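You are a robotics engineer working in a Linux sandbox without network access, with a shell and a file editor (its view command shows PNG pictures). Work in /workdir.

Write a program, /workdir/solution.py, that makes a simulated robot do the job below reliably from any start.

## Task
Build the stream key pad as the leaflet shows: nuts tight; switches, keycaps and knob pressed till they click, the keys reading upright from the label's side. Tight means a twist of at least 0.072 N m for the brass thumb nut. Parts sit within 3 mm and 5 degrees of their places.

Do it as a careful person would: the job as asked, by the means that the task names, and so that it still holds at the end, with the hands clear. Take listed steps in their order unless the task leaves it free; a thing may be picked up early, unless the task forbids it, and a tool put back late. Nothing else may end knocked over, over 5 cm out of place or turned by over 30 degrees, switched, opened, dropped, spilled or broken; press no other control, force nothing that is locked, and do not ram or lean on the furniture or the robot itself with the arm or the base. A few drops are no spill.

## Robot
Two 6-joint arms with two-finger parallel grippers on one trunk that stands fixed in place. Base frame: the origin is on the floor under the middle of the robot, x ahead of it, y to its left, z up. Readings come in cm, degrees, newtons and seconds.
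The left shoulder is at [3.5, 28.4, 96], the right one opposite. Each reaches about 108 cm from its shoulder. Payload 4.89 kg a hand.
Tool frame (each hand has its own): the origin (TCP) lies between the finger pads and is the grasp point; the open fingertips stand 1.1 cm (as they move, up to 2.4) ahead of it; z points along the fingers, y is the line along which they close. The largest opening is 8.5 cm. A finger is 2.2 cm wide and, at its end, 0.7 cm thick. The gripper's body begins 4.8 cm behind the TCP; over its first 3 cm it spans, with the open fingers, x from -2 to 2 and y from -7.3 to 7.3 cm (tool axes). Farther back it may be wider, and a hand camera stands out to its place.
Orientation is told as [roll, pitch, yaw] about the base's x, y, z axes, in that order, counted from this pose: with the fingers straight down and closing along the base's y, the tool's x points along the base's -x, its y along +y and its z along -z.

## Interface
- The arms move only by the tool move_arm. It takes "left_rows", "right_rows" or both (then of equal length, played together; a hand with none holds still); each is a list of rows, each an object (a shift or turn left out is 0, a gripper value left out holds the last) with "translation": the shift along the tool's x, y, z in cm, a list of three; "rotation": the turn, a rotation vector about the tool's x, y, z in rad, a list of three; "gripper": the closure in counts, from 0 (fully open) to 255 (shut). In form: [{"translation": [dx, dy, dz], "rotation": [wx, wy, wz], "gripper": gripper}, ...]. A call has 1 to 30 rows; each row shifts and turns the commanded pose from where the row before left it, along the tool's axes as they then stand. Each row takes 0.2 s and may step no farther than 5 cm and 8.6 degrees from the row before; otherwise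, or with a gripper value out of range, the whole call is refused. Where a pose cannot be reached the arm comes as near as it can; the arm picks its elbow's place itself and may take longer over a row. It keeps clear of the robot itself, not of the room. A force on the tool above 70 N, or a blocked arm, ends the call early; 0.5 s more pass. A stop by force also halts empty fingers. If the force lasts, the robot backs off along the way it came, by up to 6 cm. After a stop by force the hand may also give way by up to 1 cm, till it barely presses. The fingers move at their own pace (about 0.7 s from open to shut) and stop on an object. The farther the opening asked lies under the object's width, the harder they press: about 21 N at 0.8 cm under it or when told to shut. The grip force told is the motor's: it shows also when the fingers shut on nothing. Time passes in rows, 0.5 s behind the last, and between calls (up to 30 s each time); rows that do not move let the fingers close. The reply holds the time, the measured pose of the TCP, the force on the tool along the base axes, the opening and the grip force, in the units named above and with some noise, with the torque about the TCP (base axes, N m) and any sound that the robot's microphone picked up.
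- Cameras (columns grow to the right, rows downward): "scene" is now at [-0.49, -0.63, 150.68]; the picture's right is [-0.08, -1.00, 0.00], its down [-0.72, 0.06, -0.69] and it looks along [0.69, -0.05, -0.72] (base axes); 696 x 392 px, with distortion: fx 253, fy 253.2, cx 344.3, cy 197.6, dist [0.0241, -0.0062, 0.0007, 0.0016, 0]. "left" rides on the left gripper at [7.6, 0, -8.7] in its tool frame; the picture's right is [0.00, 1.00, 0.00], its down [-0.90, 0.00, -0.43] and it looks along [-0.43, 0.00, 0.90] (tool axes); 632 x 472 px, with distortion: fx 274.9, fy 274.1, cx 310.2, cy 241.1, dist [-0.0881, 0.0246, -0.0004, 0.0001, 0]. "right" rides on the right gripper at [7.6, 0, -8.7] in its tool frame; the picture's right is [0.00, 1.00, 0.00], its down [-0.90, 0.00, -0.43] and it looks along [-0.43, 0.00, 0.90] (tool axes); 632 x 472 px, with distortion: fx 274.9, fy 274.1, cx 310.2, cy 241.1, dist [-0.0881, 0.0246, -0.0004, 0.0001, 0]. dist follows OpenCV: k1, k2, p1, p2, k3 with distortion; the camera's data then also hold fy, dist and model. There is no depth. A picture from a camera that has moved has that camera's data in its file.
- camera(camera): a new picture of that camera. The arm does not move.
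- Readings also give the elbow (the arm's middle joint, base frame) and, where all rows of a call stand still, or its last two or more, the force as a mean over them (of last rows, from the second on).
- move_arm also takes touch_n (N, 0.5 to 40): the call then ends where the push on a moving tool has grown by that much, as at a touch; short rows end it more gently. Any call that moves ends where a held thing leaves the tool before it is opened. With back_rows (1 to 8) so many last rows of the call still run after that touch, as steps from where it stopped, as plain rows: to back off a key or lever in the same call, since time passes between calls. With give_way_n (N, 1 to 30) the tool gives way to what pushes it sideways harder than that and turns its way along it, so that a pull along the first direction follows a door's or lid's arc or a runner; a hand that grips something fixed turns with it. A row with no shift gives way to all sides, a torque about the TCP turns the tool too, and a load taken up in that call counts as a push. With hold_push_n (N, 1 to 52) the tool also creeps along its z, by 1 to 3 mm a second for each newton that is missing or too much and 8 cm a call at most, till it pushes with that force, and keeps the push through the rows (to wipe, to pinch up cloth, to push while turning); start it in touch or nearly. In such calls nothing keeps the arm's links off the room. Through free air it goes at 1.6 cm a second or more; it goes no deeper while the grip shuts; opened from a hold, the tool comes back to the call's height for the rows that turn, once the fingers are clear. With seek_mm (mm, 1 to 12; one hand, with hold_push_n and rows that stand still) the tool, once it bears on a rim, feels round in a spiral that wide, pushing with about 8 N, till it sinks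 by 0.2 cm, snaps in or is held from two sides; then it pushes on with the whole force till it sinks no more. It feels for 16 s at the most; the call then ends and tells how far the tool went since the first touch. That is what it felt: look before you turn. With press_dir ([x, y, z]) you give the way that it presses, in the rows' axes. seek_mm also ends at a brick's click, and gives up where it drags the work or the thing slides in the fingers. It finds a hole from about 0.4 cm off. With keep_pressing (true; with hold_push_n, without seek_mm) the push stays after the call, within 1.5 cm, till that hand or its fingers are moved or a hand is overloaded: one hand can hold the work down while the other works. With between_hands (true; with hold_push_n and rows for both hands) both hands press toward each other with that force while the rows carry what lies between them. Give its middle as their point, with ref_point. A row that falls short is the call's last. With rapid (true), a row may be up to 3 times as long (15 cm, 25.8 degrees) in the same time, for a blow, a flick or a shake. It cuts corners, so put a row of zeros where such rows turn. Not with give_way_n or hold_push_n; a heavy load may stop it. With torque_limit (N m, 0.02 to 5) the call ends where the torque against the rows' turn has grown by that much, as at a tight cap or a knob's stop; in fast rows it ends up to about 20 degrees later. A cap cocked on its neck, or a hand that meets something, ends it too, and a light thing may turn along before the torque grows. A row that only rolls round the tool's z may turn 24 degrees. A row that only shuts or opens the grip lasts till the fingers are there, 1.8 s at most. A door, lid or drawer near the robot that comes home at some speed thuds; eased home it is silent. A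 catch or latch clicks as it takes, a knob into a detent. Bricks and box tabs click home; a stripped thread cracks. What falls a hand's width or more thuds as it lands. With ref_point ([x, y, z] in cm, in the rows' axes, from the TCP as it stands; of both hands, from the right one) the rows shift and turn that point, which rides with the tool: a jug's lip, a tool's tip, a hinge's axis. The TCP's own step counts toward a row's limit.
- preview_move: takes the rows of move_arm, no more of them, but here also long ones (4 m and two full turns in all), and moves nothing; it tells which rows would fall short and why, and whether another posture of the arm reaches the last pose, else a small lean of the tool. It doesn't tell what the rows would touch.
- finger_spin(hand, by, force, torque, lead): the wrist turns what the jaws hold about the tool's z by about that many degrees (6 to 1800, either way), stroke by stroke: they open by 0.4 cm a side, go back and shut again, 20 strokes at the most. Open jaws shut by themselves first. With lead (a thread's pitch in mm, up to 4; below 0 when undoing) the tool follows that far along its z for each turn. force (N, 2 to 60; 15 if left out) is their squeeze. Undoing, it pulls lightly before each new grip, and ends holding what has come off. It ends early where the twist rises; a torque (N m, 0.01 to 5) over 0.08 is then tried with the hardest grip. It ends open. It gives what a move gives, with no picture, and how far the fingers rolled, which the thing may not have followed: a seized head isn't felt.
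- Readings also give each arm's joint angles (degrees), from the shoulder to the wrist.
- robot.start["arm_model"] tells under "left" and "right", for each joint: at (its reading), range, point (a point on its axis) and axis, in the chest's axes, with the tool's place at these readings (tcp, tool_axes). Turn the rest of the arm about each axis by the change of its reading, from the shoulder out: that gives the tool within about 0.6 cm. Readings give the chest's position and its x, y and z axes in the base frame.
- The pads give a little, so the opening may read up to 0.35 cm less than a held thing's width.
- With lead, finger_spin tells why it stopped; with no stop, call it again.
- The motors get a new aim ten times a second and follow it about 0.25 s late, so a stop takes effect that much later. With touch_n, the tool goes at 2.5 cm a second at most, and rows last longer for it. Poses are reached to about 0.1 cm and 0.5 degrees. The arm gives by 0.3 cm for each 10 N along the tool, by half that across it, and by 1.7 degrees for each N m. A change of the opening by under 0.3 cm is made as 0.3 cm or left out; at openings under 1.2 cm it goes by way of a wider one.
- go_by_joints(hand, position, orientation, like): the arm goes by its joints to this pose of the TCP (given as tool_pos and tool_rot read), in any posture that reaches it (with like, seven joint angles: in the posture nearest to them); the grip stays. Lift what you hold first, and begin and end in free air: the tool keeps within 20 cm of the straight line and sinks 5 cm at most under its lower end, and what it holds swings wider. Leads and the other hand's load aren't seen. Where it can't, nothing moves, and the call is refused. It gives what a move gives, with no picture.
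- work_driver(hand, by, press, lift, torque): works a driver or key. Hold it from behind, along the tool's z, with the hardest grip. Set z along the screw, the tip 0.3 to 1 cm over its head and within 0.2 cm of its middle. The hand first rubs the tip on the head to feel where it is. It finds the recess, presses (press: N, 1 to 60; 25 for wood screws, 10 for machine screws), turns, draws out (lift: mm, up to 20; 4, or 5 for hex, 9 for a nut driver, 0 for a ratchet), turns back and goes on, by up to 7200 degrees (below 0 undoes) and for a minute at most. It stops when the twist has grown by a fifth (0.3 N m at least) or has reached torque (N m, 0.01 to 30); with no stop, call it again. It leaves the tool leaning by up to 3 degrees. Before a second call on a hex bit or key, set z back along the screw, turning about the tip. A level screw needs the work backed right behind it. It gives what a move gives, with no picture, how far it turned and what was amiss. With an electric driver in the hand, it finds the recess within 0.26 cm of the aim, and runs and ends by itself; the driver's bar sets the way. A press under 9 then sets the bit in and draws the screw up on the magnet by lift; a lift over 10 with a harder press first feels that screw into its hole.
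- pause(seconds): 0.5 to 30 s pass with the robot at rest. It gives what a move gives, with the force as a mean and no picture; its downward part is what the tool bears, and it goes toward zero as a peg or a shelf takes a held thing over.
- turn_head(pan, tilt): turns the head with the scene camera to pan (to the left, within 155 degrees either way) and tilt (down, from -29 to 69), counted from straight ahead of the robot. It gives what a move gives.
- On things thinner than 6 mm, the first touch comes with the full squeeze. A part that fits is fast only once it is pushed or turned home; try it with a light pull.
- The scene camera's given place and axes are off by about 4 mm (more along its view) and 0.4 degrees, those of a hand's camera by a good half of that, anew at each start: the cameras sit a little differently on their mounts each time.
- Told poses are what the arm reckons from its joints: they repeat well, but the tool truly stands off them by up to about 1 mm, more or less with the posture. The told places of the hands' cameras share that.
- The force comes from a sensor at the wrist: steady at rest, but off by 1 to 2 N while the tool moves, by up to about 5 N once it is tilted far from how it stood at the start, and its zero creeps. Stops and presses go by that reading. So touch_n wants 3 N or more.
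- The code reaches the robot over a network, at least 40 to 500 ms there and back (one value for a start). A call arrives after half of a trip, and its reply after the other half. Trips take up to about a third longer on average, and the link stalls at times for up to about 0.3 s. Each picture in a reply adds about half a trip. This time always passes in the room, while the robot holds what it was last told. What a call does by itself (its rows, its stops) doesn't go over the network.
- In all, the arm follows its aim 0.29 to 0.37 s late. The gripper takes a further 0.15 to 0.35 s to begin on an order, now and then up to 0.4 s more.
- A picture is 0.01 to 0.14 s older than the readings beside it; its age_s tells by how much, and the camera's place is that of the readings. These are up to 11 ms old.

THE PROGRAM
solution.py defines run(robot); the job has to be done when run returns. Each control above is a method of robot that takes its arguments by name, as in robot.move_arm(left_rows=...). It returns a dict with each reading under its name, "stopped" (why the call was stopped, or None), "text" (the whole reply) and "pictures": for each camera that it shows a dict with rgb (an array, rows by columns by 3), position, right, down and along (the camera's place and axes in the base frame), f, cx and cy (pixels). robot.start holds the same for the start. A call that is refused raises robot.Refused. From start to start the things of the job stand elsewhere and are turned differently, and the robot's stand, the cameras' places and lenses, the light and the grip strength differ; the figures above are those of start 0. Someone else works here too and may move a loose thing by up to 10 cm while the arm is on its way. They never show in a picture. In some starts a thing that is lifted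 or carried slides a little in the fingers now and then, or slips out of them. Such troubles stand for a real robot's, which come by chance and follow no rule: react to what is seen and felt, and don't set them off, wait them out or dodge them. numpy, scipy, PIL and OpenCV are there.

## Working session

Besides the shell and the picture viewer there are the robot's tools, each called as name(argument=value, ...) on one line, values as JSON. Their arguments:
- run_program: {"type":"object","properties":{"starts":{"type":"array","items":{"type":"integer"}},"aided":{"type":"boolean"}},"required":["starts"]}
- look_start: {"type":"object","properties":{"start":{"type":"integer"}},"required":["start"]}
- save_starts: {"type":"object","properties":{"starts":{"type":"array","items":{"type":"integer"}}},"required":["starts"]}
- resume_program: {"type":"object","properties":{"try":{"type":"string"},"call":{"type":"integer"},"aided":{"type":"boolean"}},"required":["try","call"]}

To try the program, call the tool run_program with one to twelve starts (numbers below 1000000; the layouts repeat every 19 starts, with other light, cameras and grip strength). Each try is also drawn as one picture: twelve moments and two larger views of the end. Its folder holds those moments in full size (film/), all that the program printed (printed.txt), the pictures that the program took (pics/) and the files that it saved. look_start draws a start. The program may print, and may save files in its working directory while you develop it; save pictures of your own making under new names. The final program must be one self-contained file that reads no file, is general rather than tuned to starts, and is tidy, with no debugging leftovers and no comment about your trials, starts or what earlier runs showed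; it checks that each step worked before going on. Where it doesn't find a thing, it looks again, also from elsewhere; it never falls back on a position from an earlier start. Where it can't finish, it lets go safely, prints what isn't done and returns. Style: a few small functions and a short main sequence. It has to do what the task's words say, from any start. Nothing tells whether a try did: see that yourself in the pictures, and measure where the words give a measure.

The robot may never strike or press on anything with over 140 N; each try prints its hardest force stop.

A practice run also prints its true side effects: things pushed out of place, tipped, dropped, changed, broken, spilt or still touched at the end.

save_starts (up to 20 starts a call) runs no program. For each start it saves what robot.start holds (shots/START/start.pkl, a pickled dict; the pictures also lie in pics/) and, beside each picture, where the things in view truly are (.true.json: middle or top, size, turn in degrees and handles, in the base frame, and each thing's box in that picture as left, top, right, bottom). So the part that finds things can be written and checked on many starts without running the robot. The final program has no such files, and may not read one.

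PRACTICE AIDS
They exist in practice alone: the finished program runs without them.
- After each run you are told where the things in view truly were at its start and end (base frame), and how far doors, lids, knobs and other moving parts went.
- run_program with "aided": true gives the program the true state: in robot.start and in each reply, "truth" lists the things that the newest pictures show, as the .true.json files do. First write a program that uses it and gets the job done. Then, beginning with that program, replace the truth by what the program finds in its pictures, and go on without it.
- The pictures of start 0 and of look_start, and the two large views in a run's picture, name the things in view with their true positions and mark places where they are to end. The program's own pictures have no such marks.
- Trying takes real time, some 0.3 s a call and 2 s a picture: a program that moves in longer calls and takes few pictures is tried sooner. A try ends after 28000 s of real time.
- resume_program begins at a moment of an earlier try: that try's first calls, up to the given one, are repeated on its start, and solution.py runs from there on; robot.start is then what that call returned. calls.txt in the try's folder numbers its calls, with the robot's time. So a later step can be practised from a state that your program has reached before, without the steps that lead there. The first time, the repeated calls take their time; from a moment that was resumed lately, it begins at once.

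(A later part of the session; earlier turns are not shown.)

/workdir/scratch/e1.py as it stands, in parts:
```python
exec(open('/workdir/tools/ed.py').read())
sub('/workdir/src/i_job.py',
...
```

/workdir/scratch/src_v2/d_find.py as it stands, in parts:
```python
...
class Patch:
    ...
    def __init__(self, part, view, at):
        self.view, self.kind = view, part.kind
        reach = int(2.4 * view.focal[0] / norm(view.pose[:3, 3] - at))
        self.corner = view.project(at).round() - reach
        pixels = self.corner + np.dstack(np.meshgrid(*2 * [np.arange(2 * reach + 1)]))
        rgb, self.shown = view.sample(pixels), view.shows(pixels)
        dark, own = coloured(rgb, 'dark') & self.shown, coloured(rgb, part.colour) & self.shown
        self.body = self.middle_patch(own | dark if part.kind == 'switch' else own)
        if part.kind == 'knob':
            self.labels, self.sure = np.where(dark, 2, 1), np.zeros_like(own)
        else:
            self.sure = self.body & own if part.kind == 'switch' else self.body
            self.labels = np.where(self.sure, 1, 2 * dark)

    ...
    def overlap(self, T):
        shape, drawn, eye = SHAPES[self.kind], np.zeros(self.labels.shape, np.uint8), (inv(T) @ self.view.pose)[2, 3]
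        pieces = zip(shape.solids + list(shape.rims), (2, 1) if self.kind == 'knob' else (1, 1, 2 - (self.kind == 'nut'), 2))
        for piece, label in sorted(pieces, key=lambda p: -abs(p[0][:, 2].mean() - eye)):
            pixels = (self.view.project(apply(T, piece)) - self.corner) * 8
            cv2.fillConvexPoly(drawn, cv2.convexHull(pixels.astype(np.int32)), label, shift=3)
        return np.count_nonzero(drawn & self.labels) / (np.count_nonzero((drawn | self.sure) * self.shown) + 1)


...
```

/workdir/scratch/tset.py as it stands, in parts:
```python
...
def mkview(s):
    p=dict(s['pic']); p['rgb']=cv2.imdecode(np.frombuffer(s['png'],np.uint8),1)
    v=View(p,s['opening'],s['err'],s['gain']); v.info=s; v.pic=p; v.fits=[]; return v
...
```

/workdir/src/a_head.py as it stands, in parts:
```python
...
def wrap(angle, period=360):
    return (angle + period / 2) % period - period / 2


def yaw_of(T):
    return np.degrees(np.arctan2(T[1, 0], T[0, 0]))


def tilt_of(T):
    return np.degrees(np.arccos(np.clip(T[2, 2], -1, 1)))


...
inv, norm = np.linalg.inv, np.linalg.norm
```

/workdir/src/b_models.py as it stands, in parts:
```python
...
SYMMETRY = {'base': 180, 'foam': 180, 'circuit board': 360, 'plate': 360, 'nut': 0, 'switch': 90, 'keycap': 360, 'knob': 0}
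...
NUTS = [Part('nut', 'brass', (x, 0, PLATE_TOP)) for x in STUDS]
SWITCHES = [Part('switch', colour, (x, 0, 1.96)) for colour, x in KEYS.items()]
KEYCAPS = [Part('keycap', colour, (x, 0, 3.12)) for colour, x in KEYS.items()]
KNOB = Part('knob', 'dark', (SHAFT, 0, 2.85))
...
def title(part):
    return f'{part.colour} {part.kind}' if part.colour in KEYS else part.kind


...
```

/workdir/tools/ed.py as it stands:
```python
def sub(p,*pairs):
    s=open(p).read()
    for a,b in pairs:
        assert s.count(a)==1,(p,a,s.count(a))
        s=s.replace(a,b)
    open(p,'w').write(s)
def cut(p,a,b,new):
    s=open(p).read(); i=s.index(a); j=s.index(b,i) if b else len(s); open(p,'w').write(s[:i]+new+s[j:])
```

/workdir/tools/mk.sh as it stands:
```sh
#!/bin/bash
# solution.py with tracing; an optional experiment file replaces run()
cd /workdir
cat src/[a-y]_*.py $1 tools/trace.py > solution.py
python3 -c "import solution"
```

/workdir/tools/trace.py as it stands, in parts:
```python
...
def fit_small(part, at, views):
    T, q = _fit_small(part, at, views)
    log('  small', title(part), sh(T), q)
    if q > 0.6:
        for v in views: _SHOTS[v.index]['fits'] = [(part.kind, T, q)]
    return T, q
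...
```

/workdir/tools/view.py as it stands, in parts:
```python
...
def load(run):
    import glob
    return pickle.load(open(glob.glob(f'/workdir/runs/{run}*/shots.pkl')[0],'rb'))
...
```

```bash
cd /workdir && cat > scratch/t57.py <<'EOF'
exec(open('/workdir/scratch/tset.py').read())
K=np.array([1,1,1,57.3,57.3,57.3])
def log(*a): pass
half=int(sys.argv[1]); allp={title(p):p for p in [NUTS[0],KNOB]+SWITCHES+KEYCAPS}
runs=sorted(r for r in os.listdir('runs') if r.startswith('013'))
for run in runs[half::2]:
    L=open(f'runs/{run}/log.txt').read().split('\n'); S=load(run); last=None
    for n,l in enumerate(L):
        m=re.match(r'  #\d+ shot (\d+)',l)
        if m: last=int(m[1]); continue
        m=re.match(r'  small (.*) (\[.*\]) y(\S+) t(\S+) (\S+)',l)
        if m and float(m[5])>0.2:
            vs=[mkview(S[i]) for i in (last-2,last-1,last)]
            at=np.array(json.loads(m[2]))+(0,0,0.4); part=allp[m[1]]
            T,q=fit_small(part,at,vs); first=not L[n-1].startswith('  small')
            d=T[:3,3]-json.loads(m[2])
            print(run[-2:],n,'*' if first else ' ',m[1],'old',m[5],'new %.2f'%q,'d %.2f'%norm(d),'tilt',m[4],'%.0f'%tilt_of(T),'dy %.0f'%(wrap(yaw_of(T)-float(m[3]),SYMMETRY[part.kind]) if SYMMETRY[part.kind] else 0),flush=True)
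EOF
(timeout 560 python3 scratch/t57.py 0 > scratch/o57_0.txt & timeout 560 python3 scratch/t57.py 1 > scratch/o57_1.txt; wait); cat scratch/o57_?.txt | wc -l; cat scratch/o57_?.txt | awk '{for(i=1;i<=NF;i++){if($i=="new")q=$(i+1); if($i=="d")d=$(i+1)}; if(q<0.84||d>0.08||$3!="*")print}'
```

```text
164
57 307 * red switch old 0.83 new 0.83 d 0.01 tilt 0.0 0 dy 0
57 354 * blue switch old 0.57 new 0.62 d 0.59 tilt 0.0 23 dy -0
57 360   blue keycap old 1.01 new 0.99 d 0.01 tilt 0.0 0 dy 0
57 367 * blue switch old 0.82 new 0.82 d 0.00 tilt 0.0 0 dy 0
59 495 * red switch old 0.56 new 0.60 d 0.44 tilt 0.0 21 dy 5
59 500   red keycap old 1.02 new 1.00 d 0.00 tilt 0.0 0 dy -0
59 509 * red switch old 0.61 new 0.71 d 0.34 tilt 129.4 105 dy -4
59 511   knob old 0.49 new 0.51 d 0.07 tilt 60.1 62 dy 0
59 512   blue switch old 0.49 new 0.53 d 0.36 tilt 170.9 131 dy -5
59 513   yellow switch old 0.49 new 0.53 d 0.36 tilt 170.9 131 dy -5
59 514   red keycap old 0.50 new 0.51 d 0.02 tilt 105.4 105 dy 3
59 536 * red switch old 0.83 new 0.83 d 0.01 tilt 0.0 0 dy -0
59 585 * blue switch old 0.82 new 0.82 d 0.00 tilt 0.0 0 dy -0
61 203 * nut old 0.76 new 0.76 d 0.01 tilt 0.0 0 dy 0
61 207   yellow switch old 0.53 new 0.58 d 0.03 tilt 23.9 24 dy 2
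61 210   yellow keycap old 0.60 new 0.63 d 0.09 tilt 136.9 141 dy -2
61 247 * nut old 0.29 new 0.34 d 0.07 tilt 67.8 66 dy 0
61 254 * nut old 0.79 new 0.81 d 0.01 tilt 0.0 0 dy 0
61 258   yellow switch old 0.51 new 0.53 d 0.50 tilt 21.6 0 dy 38
61 261   yellow keycap old 0.59 new 0.65 d 0.42 tilt 168.1 152 dy 146
61 330 * red switch old 0.75 new 0.78 d 0.18 tilt 17.2 0 dy -1
61 335   red keycap old 0.66 new 0.68 d 0.02 tilt 138.5 139 dy -1
61 384 * blue switch old 0.74 new 0.74 d 0.01 tilt 0.0 0 dy -0
61 390   blue keycap old 0.60 new 0.64 d 0.25 tilt 91.1 93 dy 18
61 438 * yellow switch old 0.76 new 0.79 d 0.01 tilt 0.0 0 dy 0
61 439   nut old 0.37 new 0.41 d 0.10 tilt 92.3 90 dy 0
61 445   yellow keycap old 0.61 new 0.64 d 0.88 tilt 8.3 94 dy -180
61 699 * knob old 0.84 new 0.83 d 0.01 tilt 0.0 0 dy 0
63 296 * nut old 0.75 new 0.77 d 0.00 tilt 0.0 0 dy 0
63 297   knob old 1.76 new 164.46 d 2.38 tilt 64.8 37 dy 0
63 304 * nut old 0.42 new 0.49 d 0.17 tilt 84.1 56 dy 0
63 313 * nut old 0.63 new 0.70 d 0.05 tilt 0.0 0 dy 0
63 317   yellow switch old 0.68 new 0.66 d 0.34 tilt 0.0 24 dy 2
63 326 * nut old 0.77 new 0.77 d 1.67 tilt 0.0 175 dy 0
63 327   knob old 0.53 new 0.62 d 0.71 tilt 15.7 0 dy 0
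63 328   red switch old 0.39 new 0.43 d 0.21 tilt 131.1 150 dy 18
63 329   blue switch old 0.39 new 0.43 d 0.21 tilt 131.1 150 dy 18
63 330   yellow switch old 0.47 new 0.56 d 0.08 tilt 0.0 10 dy -0
63 333   yellow keycap old 0.58 new 0.60 d 0.46 tilt 94.1 165 dy -131
67 281 * nut old 0.75 new 0.77 d 0.02 tilt 48.3 47 dy 0
67 285   yellow switch old 0.39 new 0.46 d 0.28 tilt 0.0 17 dy -7
67 288   yellow keycap old 0.56 new 0.54 d 0.17 tilt 122.5 128 dy 4
67 410 * blue switch old 0.70 new 0.73 d 0.20 tilt 15.7 0 dy -1
67 416   blue keycap old 0.63 new 0.68 d 0.98 tilt 136.2 44 dy -2
70 297 * nut old 0.84 new 0.83 d 0.00 tilt 42.4 42 dy 0
70 370 * red switch old 0.84 new 0.83 d 0.00 tilt 0.0 0 dy 0
70 419 * blue switch old 0.83 new 0.83 d 0.01 tilt 0.0 0 dy 0
60 400 * nut old 0.83 new 0.82 d 0.01 tilt 0.0 0 dy 0
60 437 * nut old 0.48 new 0.50 d 1.22 tilt 105.6 0 dy 0
60 444 * nut old 0.81 new 0.78 d 0.01 tilt 0.0 0 dy 0
60 445   knob old 1.11 new 145.51 d 1.99 tilt 72.8 45 dy 0
60 475 * nut old 0.36 new 0.41 d 1.37 tilt 32.9 125 dy 0
60 482 * nut old 0.49 new 0.51 d 0.15 tilt 119.0 108 dy 0
60 489 * nut old 0.80 new 0.78 d 0.01 tilt 0.0 0 dy 0
60 490   knob old 0.77 new 0.00 d 0.40 tilt 51.4 0 dy 0
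60 491   red switch old 0.28 new 0.43 d 2.70 tilt 138.3 115 dy 12
60 492   blue switch old 0.28 new 0.49 d 2.52 tilt 138.3 116 dy -13
60 493   yellow switch old 0.43 new 0.50 d 0.17 tilt 0.0 0 dy 18
60 496   yellow keycap old 0.56 new 0.61 d 0.46 tilt 16.8 109 dy 73
62 395 * red switch old 0.80 new 0.80 d 0.00 tilt 0.0 0 dy -0
62 400   red keycap old 0.68 new 0.70 d 0.01 tilt 94.9 95 dy 1
62 449 * blue switch old 0.53 new 0.58 d 0.01 tilt 0.0 0 dy -0
62 455   blue keycap old 0.99 new 0.97 d 0.00 tilt 0.0 0 dy 0
62 462 * blue switch old 0.82 new 0.80 d 0.01 tilt 0.0 0 dy -0
62 468   blue keycap old 0.69 new 0.69 d 0.01 tilt 40.9 40 dy 0
62 516 * yellow switch old 0.62 new 0.65 d 0.02 tilt 0.0 0 dy 0
62 517   nut old 0.43 new 0.48 d 1.62 tilt 63.3 111 dy 0
62 523   yellow keycap old 1.00 new 0.99 d 0.01 tilt 0.0 0 dy 0
62 530 * yellow switch old 0.81 new 0.80 d 0.01 tilt 0.0 0 dy 0
62 531   nut old 0.44 new 0.43 d 1.24 tilt 95.2 79 dy 0
62 537   yellow keycap old 0.62 new 0.67 d 0.72 tilt 139.2 94 dy -99
72 326 * red switch old 0.52 new 0.54 d 0.45 tilt 14.7 0 dy -2
72 331   red keycap old 1.03 new 1.01 d 0.01 tilt 0.0 0 dy -0
72 338 * red switch old 0.70 new 0.73 d 0.01 tilt 141.3 141 dy -0
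72 340   knob old 0.46 new 0.50 d 0.04 tilt 40.0 42 dy 0
72 341   blue switch old 0.62 new 0.67 d 0.01 tilt 142.0 142 dy -0
72 342   yellow switch old 0.62 new 0.67 d 0.01 tilt 142.0 142 dy -0
72 343   red keycap old 0.34 new 0.40 d 0.02 tilt 62.2 62 dy 112
72 365 * red switch old 0.71 new 0.75 d 0.01 tilt 103.3 103 dy -7
72 367   knob old 0.44 new 0.45 d 0.05 tilt 26.9 29 dy 0
72 368   blue switch old 0.50 new 0.55 d 0.01 tilt 103.6 104 dy -1
72 369   yellow switch old 0.50 new 0.55 d 0.01 tilt 103.6 104 dy -1
72 370   red keycap old 0.47 new 0.49 d 0.07 tilt 99.1 102 dy 4
72 392 * red switch old 0.80 new 0.80 d 0.02 tilt 0.0 0 dy -0
72 397   red keycap old 0.67 new 0.69 d 0.02 tilt 90.1 90 dy 1
72 446 * blue switch old 0.57 new 0.52 d 0.18 tilt 10.4 0 dy 1
72 452   blue keycap old 1.00 new 0.96 d 0.01 tilt 0.0 0 dy 0
72 459 * blue switch old 0.80 new 0.79 d 0.00 tilt 0.0 0 dy -0
72 465   blue keycap old 0.63 new 0.66 d 0.03 tilt 91.8 91 dy -1
72 515 * yellow switch old 0.82 new 0.82 d 0.01 tilt 0.0 0 dy 0
```

```bash
cd /workdir && sed -n '286,345p' runs/013_start63/log.txt | cut -c1-200; NOFIT=1 python3 tools/at.py 3 220,150,420,330 3 '013_start63:  small nut:5:2' '013_start63:  small nut:5:1' '013_start63:  small nut:5:0'  '013_start63:  small nut:4:2' '013_start63:  small nut:4:1' '013_start63:  small nut:4:0'
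```

```text
  #248 shot 91
  #249 451.9 r  [69.92,-6.72,80.22] [0.3,0.0,13.6] F[-0.4,0.5,-1.0] Tz-0.01 w2.96 0.1 
  #250 shot 92
track [-0.01, 0.04, 0.01, 0.0, -0.0, -0.26] 0.75 z 72.79
sits nut [0.11, -0.05, -0.17, -0.0, 0.0, 0.26] 0.20 0.00 
  #251 455.4 r  [65.23,-5.13,80.27] [0.1,0.1,-48.9] F[-0.5,0.7,-1.7] Tz-0.02 w3.56 0.0 
  #252 shot 93
  #253 459.1 r  [65.23,-5.12,80.28] [0.2,0.1,20.7] F[-0.4,-0.6,-1.2] Tz-0.03 w3.56 0.1 
  #254 shot 94
  #255 462.7 r  [65.24,-5.12,80.3] [0.0,-0.1,91.2] F[-0.5,0.1,-1.3] Tz-0.01 w3.56 0.0 
  #256 shot 95
  small nut [65.35, -4.28, 73.62] y-170.8 t0.0 0.75
  small knob [68.3, -1.37, 74.06] y-69.9 t64.8 1.76
  #257 467.4 r  [66.07,-23.94,80.38] [-0.3,-0.2,74.6] F[-0.8,0.3,-0.9] Tz-0.01 w3.56 0.0 
  #258 shot 96
  #259 471.0 r  [66.06,-23.97,80.37] [-0.1,0.1,4.6] F[-0.8,0.3,-0.9] Tz0.01 w3.56 0.0 
  #260 shot 97
  #261 474.6 r  [66.07,-23.97,80.37] [0.2,-0.1,-65.9] F[0.0,0.1,-0.6] Tz-0.03 w3.56 0.1 
  #262 shot 98
  small nut [65.37, -23.92, 73.03] y42.5 t84.1 0.42
  #263 478.2 r  [66.12,-23.95,85.91] [0.2,-0.1,-65.8] F[-0.7,-0.5,-2.0] Tz-0.02 w3.56 0.1 
  #264 481.1 r  [47.8,-42.07,95.92] [-0.2,0.2,-0.1] F[-0.3,-0.5,-1.4] Tz0.0 w3.56 0.0 
  #265 484.6 l  [60.48,9.79,80.39] [0.1,0.0,-88.3] F[0.2,-0.3,-2.0] Tz-0.01 w3.6 0.2 
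  #266 shot 99
  #267 488.3 l  [60.39,9.78,80.4] [0.1,0.0,-18.3] F[-0.7,0.1,-1.4] Tz-0.01 w3.6 0.0 
  #268 shot 100
  #269 491.9 l  [60.4,9.76,80.41] [0.2,0.0,51.7] F[-1.5,-0.9,-0.5] Tz-0.03 w3.6 0.1 
  #270 shot 101
  small nut [60.08, 9.98, 72.12] y-171.7 t0.0 0.63
  small knob [60.31, 9.8, 73.1] y0.0 t0.0 0.00
  small red switch [60.31, 9.8, 73.1] y0.0 t0.0 0.00
  small blue switch [60.31, 9.8, 73.1] y0.0 t0.0 0.00
  small yellow switch [60.07, 9.98, 72.74] y-32.6 t0.0 0.68
  #271 498.5 l  [60.37,9.76,86.04] [0.2,0.0,51.7] F[0.2,0.1,-1.2] Tz-0.01 w3.6 0.1 
  #272 501.3 l  [47.95,41.99,96.04] [0.1,0.1,0.0] F[-0.3,-0.3,-0.9] Tz-0.01 w3.6 0.0 
  #273 505.0 r  [65.81,-4.17,80.24] [0.0,0.1,91.2] F[-0.7,-0.6,-1.6] Tz0.01 w3.56 0.1 
  #274 shot 102
  #275 508.6 r  [65.81,-4.18,80.28] [-0.1,0.0,21.5] F[-1.0,-0.9,-1.2] Tz0.0 w3.56 0.0 
  #276 shot 103
  #277 512.2 r  [65.81,-4.18,80.29] [-0.2,0.0,-48.5] F[-1.3,-0.1,-0.7] Tz0.0 w3.56 0.1 
  #278 shot 104
  small nut [65.34, -4.28, 73.61] y-169.0 t0.0 0.77
  small knob [68.43, -3.03, 73.57] y-84.9 t15.7 0.53
  small red switch [67.09, -3.76, 73.49] y157.8 t131.1 0.39
  small blue switch [67.09, -3.76, 73.49] y157.8 t131.1 0.39
  small yellow switch [65.44, -4.22, 73.98] y-114.2 t0.0 0.47
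  small red keycap [66.02, -4.19, 73.1] y0.0 t0.0 0.00
  small blue keycap [66.02, -4.19, 73.1] y0.0 t0.0 0.00
  small yellow keycap [65.5, -3.94, 74.97] y-11.9 t94.1 0.58
grasp nut right [65.34, -4.28, 73.61] y-169.0 t0.0 cost 0.01 open 3.25 turn 140 [0.0, 0.0, 2.65, -0.0, -0.0, -160.01]
  #279 528.6 r  [65.16,-4.37,80.15] [-0.1,-0.1,30.9] F[-0.5,-0.4,-0.9] Tz0.02 w3.28 0.1 
  #280 530.2 r  [65.19,-4.3,78.14] [-0.1,-0.1,30.9] F[-0.5,0.6,-0.9] Tz0.0 w3.28 0.1 
  #281 532.5 r {'touch_n': 4} [65.18,-4.27,76.23] [-0.1,-0.1,30.9] F[-0.5,0.3,-1.0] Tz0.01 w3.28 0.0 
  #282 534.0 r  [65.18,-4.27,76.22] [-0.1,-0.1,30.9] F[-0.4,0.0,-0.9] Tz0.01 w1.89 29.6 
  #283 535.3 r  [65.18,-4.27,76.23] [-0.1,-0.1,30.9] F[-0.6,-0.1,-0.9] Tz0.01 w1.89 29.3 
  #284 536.8 r  [65.17,-4.29,80.18] [-0.1,-0.1,30.9] F[0.0,-0.2,-1.7] Tz-0.01 w1.89 29.9 
  #285 538.5 r  [64.21,1.68,80.13] [0.3,-0.1,13.7] F[-0.7,-0.4,-1.5] Tz-0.01 w1.89 29.9 
  #286 shot 105
  #287 540.6 r  [69.79,-6.63,80.13] [-0.2,0.0,13.2] F[-0.7,-0.2,-0.9] Tz-0.02 w1.79 27.8 
  #288 shot 106
```

View /workdir/scratch/a.png

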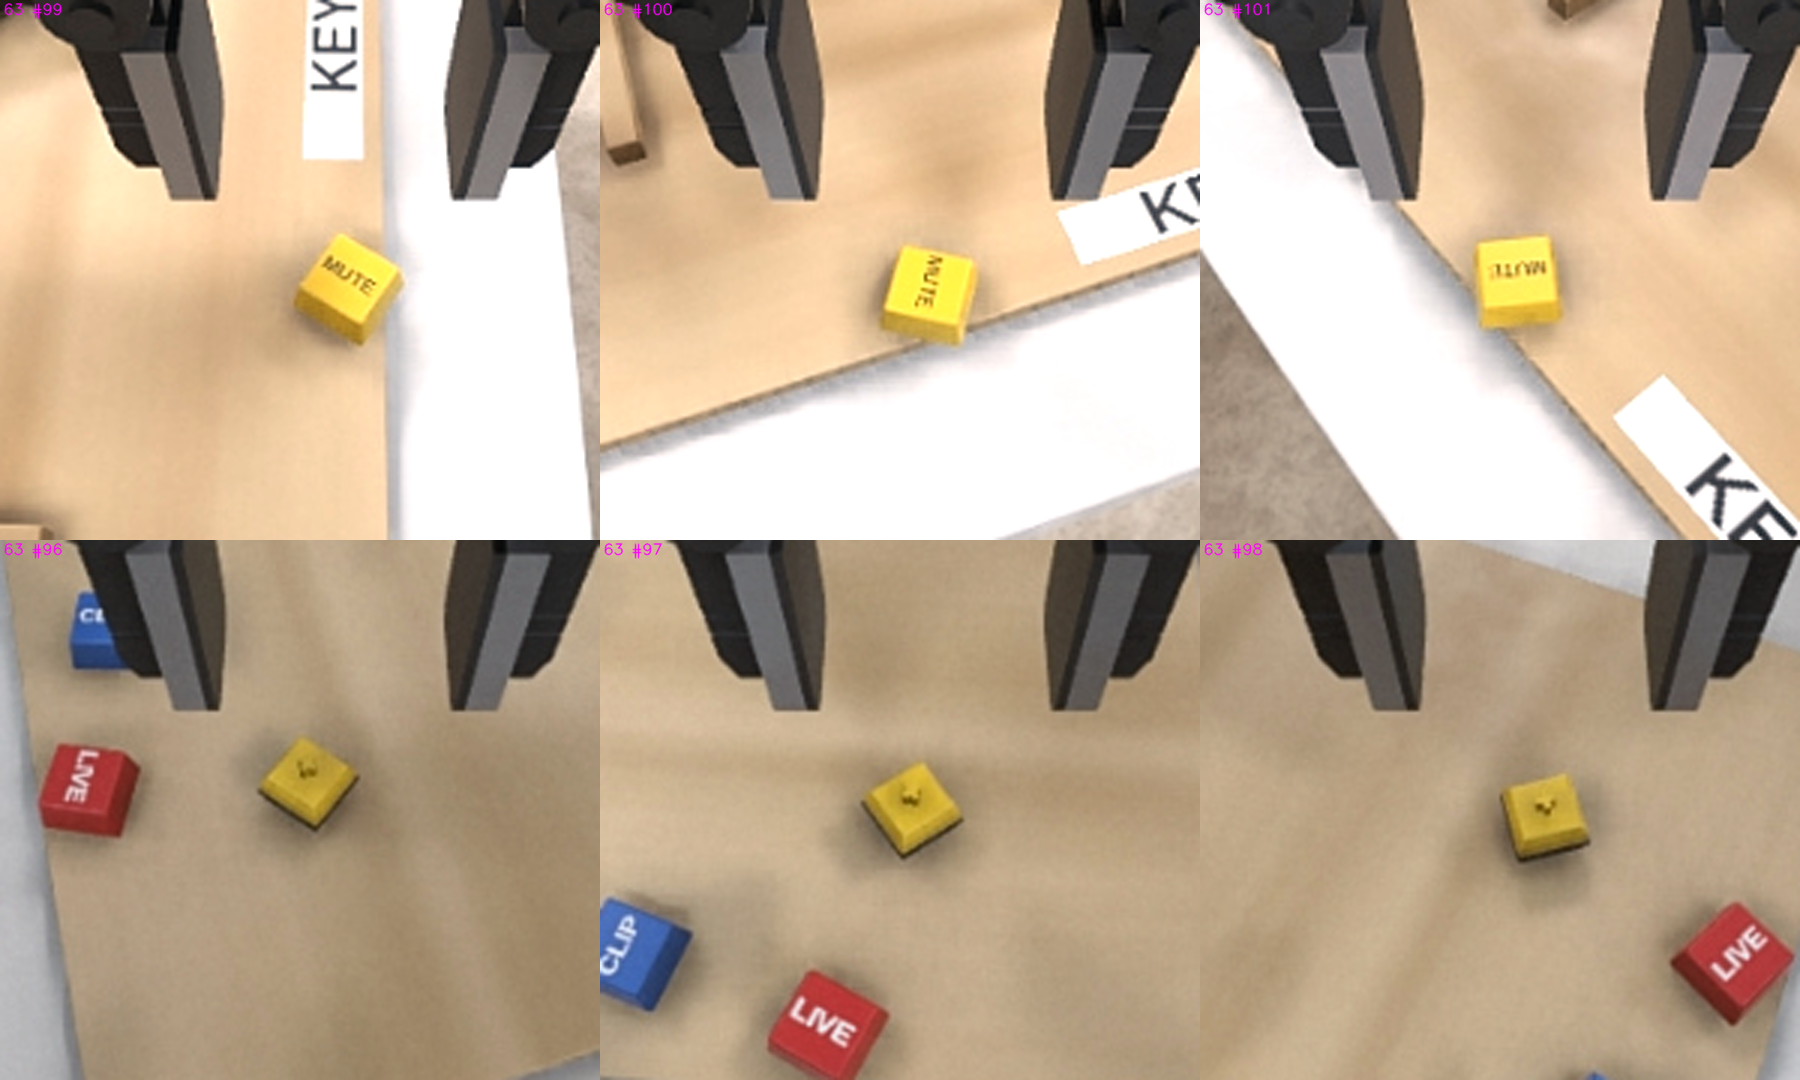

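```bash
cd /workdir && NOFIT=1 python3 tools/at.py 3 220,190,420,330 3 '013_start63:  small nut:6:2' '013_start63:  small nut:6:1' '013_start63:  small nut:6:0'  '013_start60:  small nut:5:2' '013_start60:  small nut:5:1' '013_start60:  small nut:5:0'; grep -n '  small nut\|TROUBLE\|^grasp nut' runs/013_start60/log.txt runs/013_start63/log.txt | cut -c1-150
```

```text
runs/013_start60/log.txt:127:TROUBLE the foam does not sit right
runs/013_start60/log.txt:168:TROUBLE the pad has moved
runs/013_start60/log.txt:259:TROUBLE the circuit board has slipped out of the fingers
runs/013_start60/log.txt:294:TROUBLE the fingers missed the circuit board
runs/013_start60/log.txt:401:  small nut [96.2, -35.92, 72.03] y-2.0 t0.0 0.83
runs/013_start60/log.txt:402:grasp nut right [96.2, -35.92, 72.03] y-2.0 t0.0 cost 0.09 open 3.25 turn 140 [0.0, 0.0, 2.65, -0.0, -0.0, -0.0]
runs/013_start60/log.txt:438:  small nut [72.97, -30.59, 73.36] y-140.5 t105.6 0.48
runs/013_start60/log.txt:445:  small nut [101.86, -6.03, 72.06] y2.2 t0.0 0.81
runs/013_start60/log.txt:447:TROUBLE the nut is not where it was seen
runs/013_start60/log.txt:476:  small nut [68.52, -4.89, 72.32] y19.3 t32.9 0.36
runs/013_start60/log.txt:483:  small nut [73.97, -30.77, 73.05] y-70.0 t119.0 0.49
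runs/013_start60/log.txt:490:  small nut [101.88, -6.02, 72.05] y50.4 t0.0 0.80
runs/013_start60/log.txt:498:grasp nut right [101.88, -6.02, 72.05] y50.4 t0.0 cost 13.59 open 3.25 turn None [-0.96, 0.35, 2.62, -5.24, -29.69, -19.5
runs/013_start60/log.txt:517:  small nut [71.08, -21.04, 72.72] y135.2 t0.0 0.95
runs/013_start60/log.txt:518:grasp nut right [71.08, -21.04, 72.72] y135.2 t0.0 cost 0.01 open 3.25 turn 260 [-0.0, 0.0, 2.65, -0.0, -0.0, -120.01]
runs/013_start60/log.txt:556:TROUBLE the nut is not on its stud
runs/013_start60/log.txt:585:TROUBLE the nut is not on its stud
runs/013_start60/log.txt:614:TROUBLE the nut is not on its stud
runs/013_start60/log.txt:643:TROUBLE the nut is not on its stud
runs/013_start60/log.txt:672:TROUBLE the nut is not on its stud
runs/013_start63/log.txt:176:  small nut [87.31, -29.88, 73.1] y0.0 t0.0 0.00
runs/013_start63/log.txt:183:  small nut [83.04, -12.45, 72.75] y51.7 t0.0 0.96
runs/013_start63/log.txt:184:grasp nut right [83.04, -12.45, 72.75] y51.7 t0.0 cost 0.01 open 3.25 turn 20 [0.0, -0.0, 2.65, -0.0, -0.0, -40.0]
runs/013_start63/log.txt:203:TROUBLE the nut is not between the fingers
runs/013_start63/log.txt:240:  small nut [85.26, -22.93, 72.73] y-174.1 t0.0 0.93
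runs/013_start63/log.txt:241:grasp nut right [85.26, -22.93, 72.73] y-174.1 t0.0 cost 0.01 open 3.25 turn 160 [0.0, 0.0, 2.65, 0.0, 0.0, 180.01]
runs/013_start63/log.txt:260:TROUBLE the nut is not between the fingers
runs/013_start63/log.txt:297:  small nut [65.35, -4.28, 73.62] y-170.8 t0.0 0.75
runs/013_start63/log.txt:305:  small nut [65.37, -23.92, 73.03] y42.5 t84.1 0.42
runs/013_start63/log.txt:314:  small nut [60.08, 9.98, 72.12] y-171.7 t0.0 0.63
runs/013_start63/log.txt:327:  small nut [65.34, -4.28, 73.61] y-169.0 t0.0 0.77
runs/013_start63/log.txt:335:grasp nut right [65.34, -4.28, 73.61] y-169.0 t0.0 cost 0.01 open 3.25 turn 140 [0.0, 0.0, 2.65, -0.0, -0.0, -160.01]
runs/013_start63/log.txt:354:TROUBLE the nut is not between the fingers
runs/013_start63/log.txt:393:  small nut [62.12, -0.06, 73.51] y46.3 t88.6 0.85
runs/013_start63/log.txt:394:grasp nut left [62.12, -0.06, 73.51] y46.3 t88.6 cost 19.89 open 2.25 turn None [-1.75, 0.0, 1.92, -88.09, 0.13, 156.83]
runs/013_start63/log.txt:398:TROUBLE something is in the way of the nut
runs/013_start63/log.txt:437:  small nut [62.12, -0.06, 73.5] y80.7 t89.7 0.88
runs/013_start63/log.txt:438:grasp nut left [62.12, -0.06, 73.5] y80.7 t89.7 cost 21.64 open 3.25 turn None [-1.98, 0.01, 1.39, -109.09, 0.24, 142.94]
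runs/013_start63/log.txt:442:TROUBLE something is in the way of the nut
```

View /workdir/scratch/a.png

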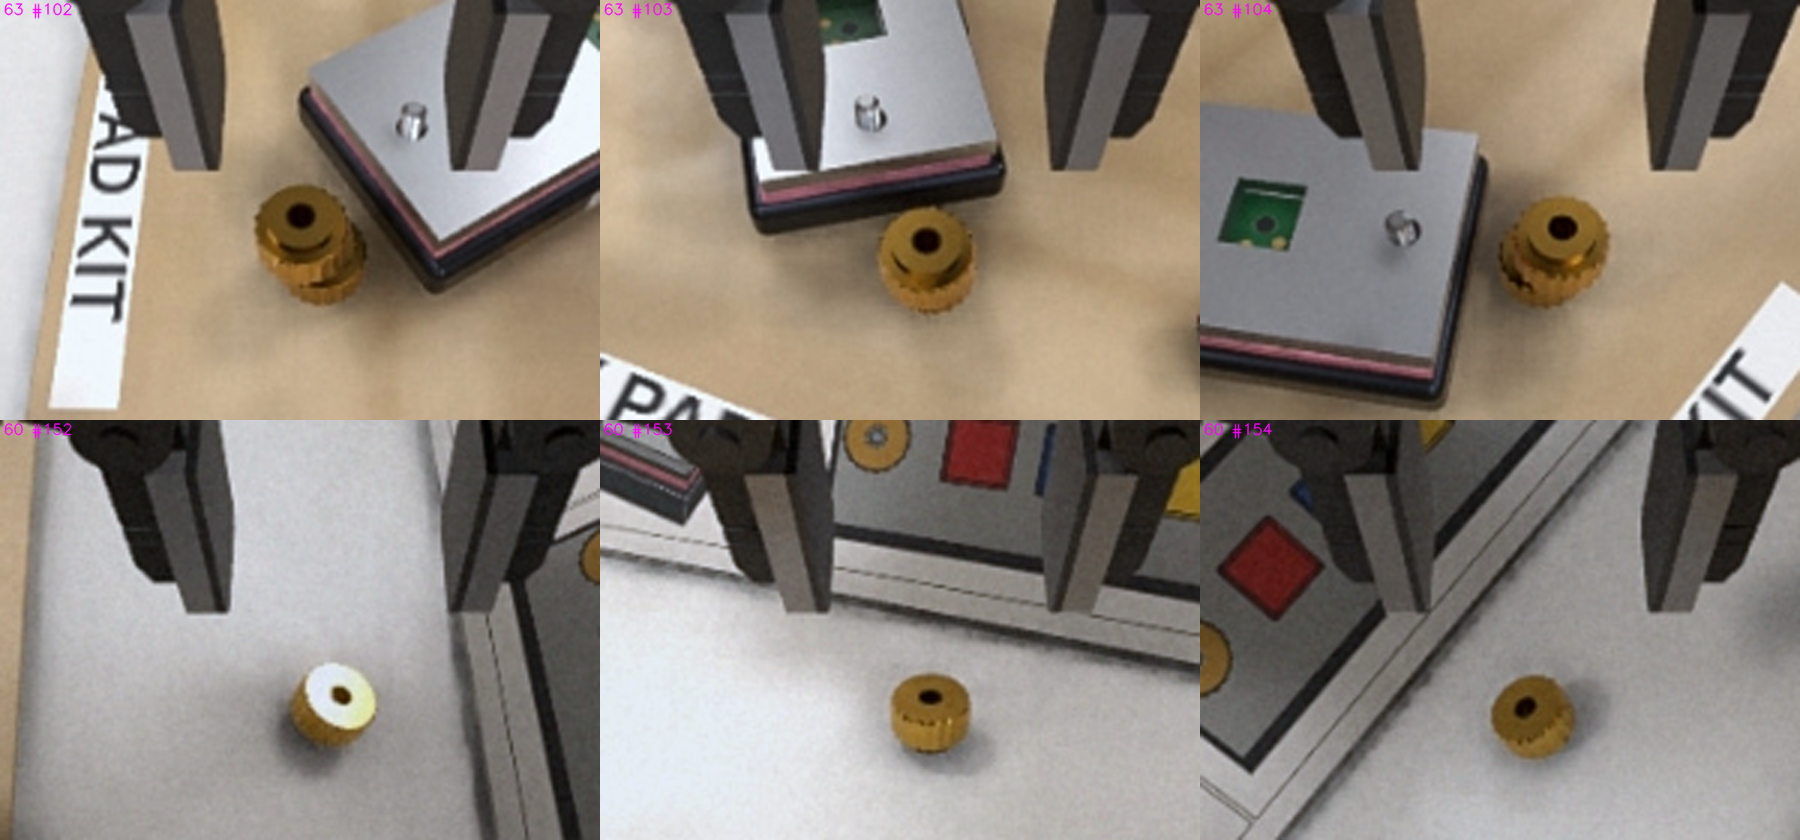

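```bash
cd /workdir && cat > scratch/e2.py <<'EOF'
exec(open('/workdir/tools/ed.py').read())
sub('/workdir/src/d_find.py',
("self.labels, self.sure = np.where(dark, 2, 1), np.zeros_like(own)","self.labels, self.sure = np.where(dark, 2, 1) * self.shown, np.zeros_like(own)"),
("return np.count_nonzero(drawn & self.labels) / (np.count_nonzero((drawn | self.sure) * self.shown) + 1)",
 "return np.count_nonzero(drawn & self.labels) / (np.count_nonzero((drawn | self.sure) * self.shown) + 10)"))
EOF
python3 scratch/e2.py && tools/mk.sh && cp -r src scratch/src_v3
```

```text
(no output)
```

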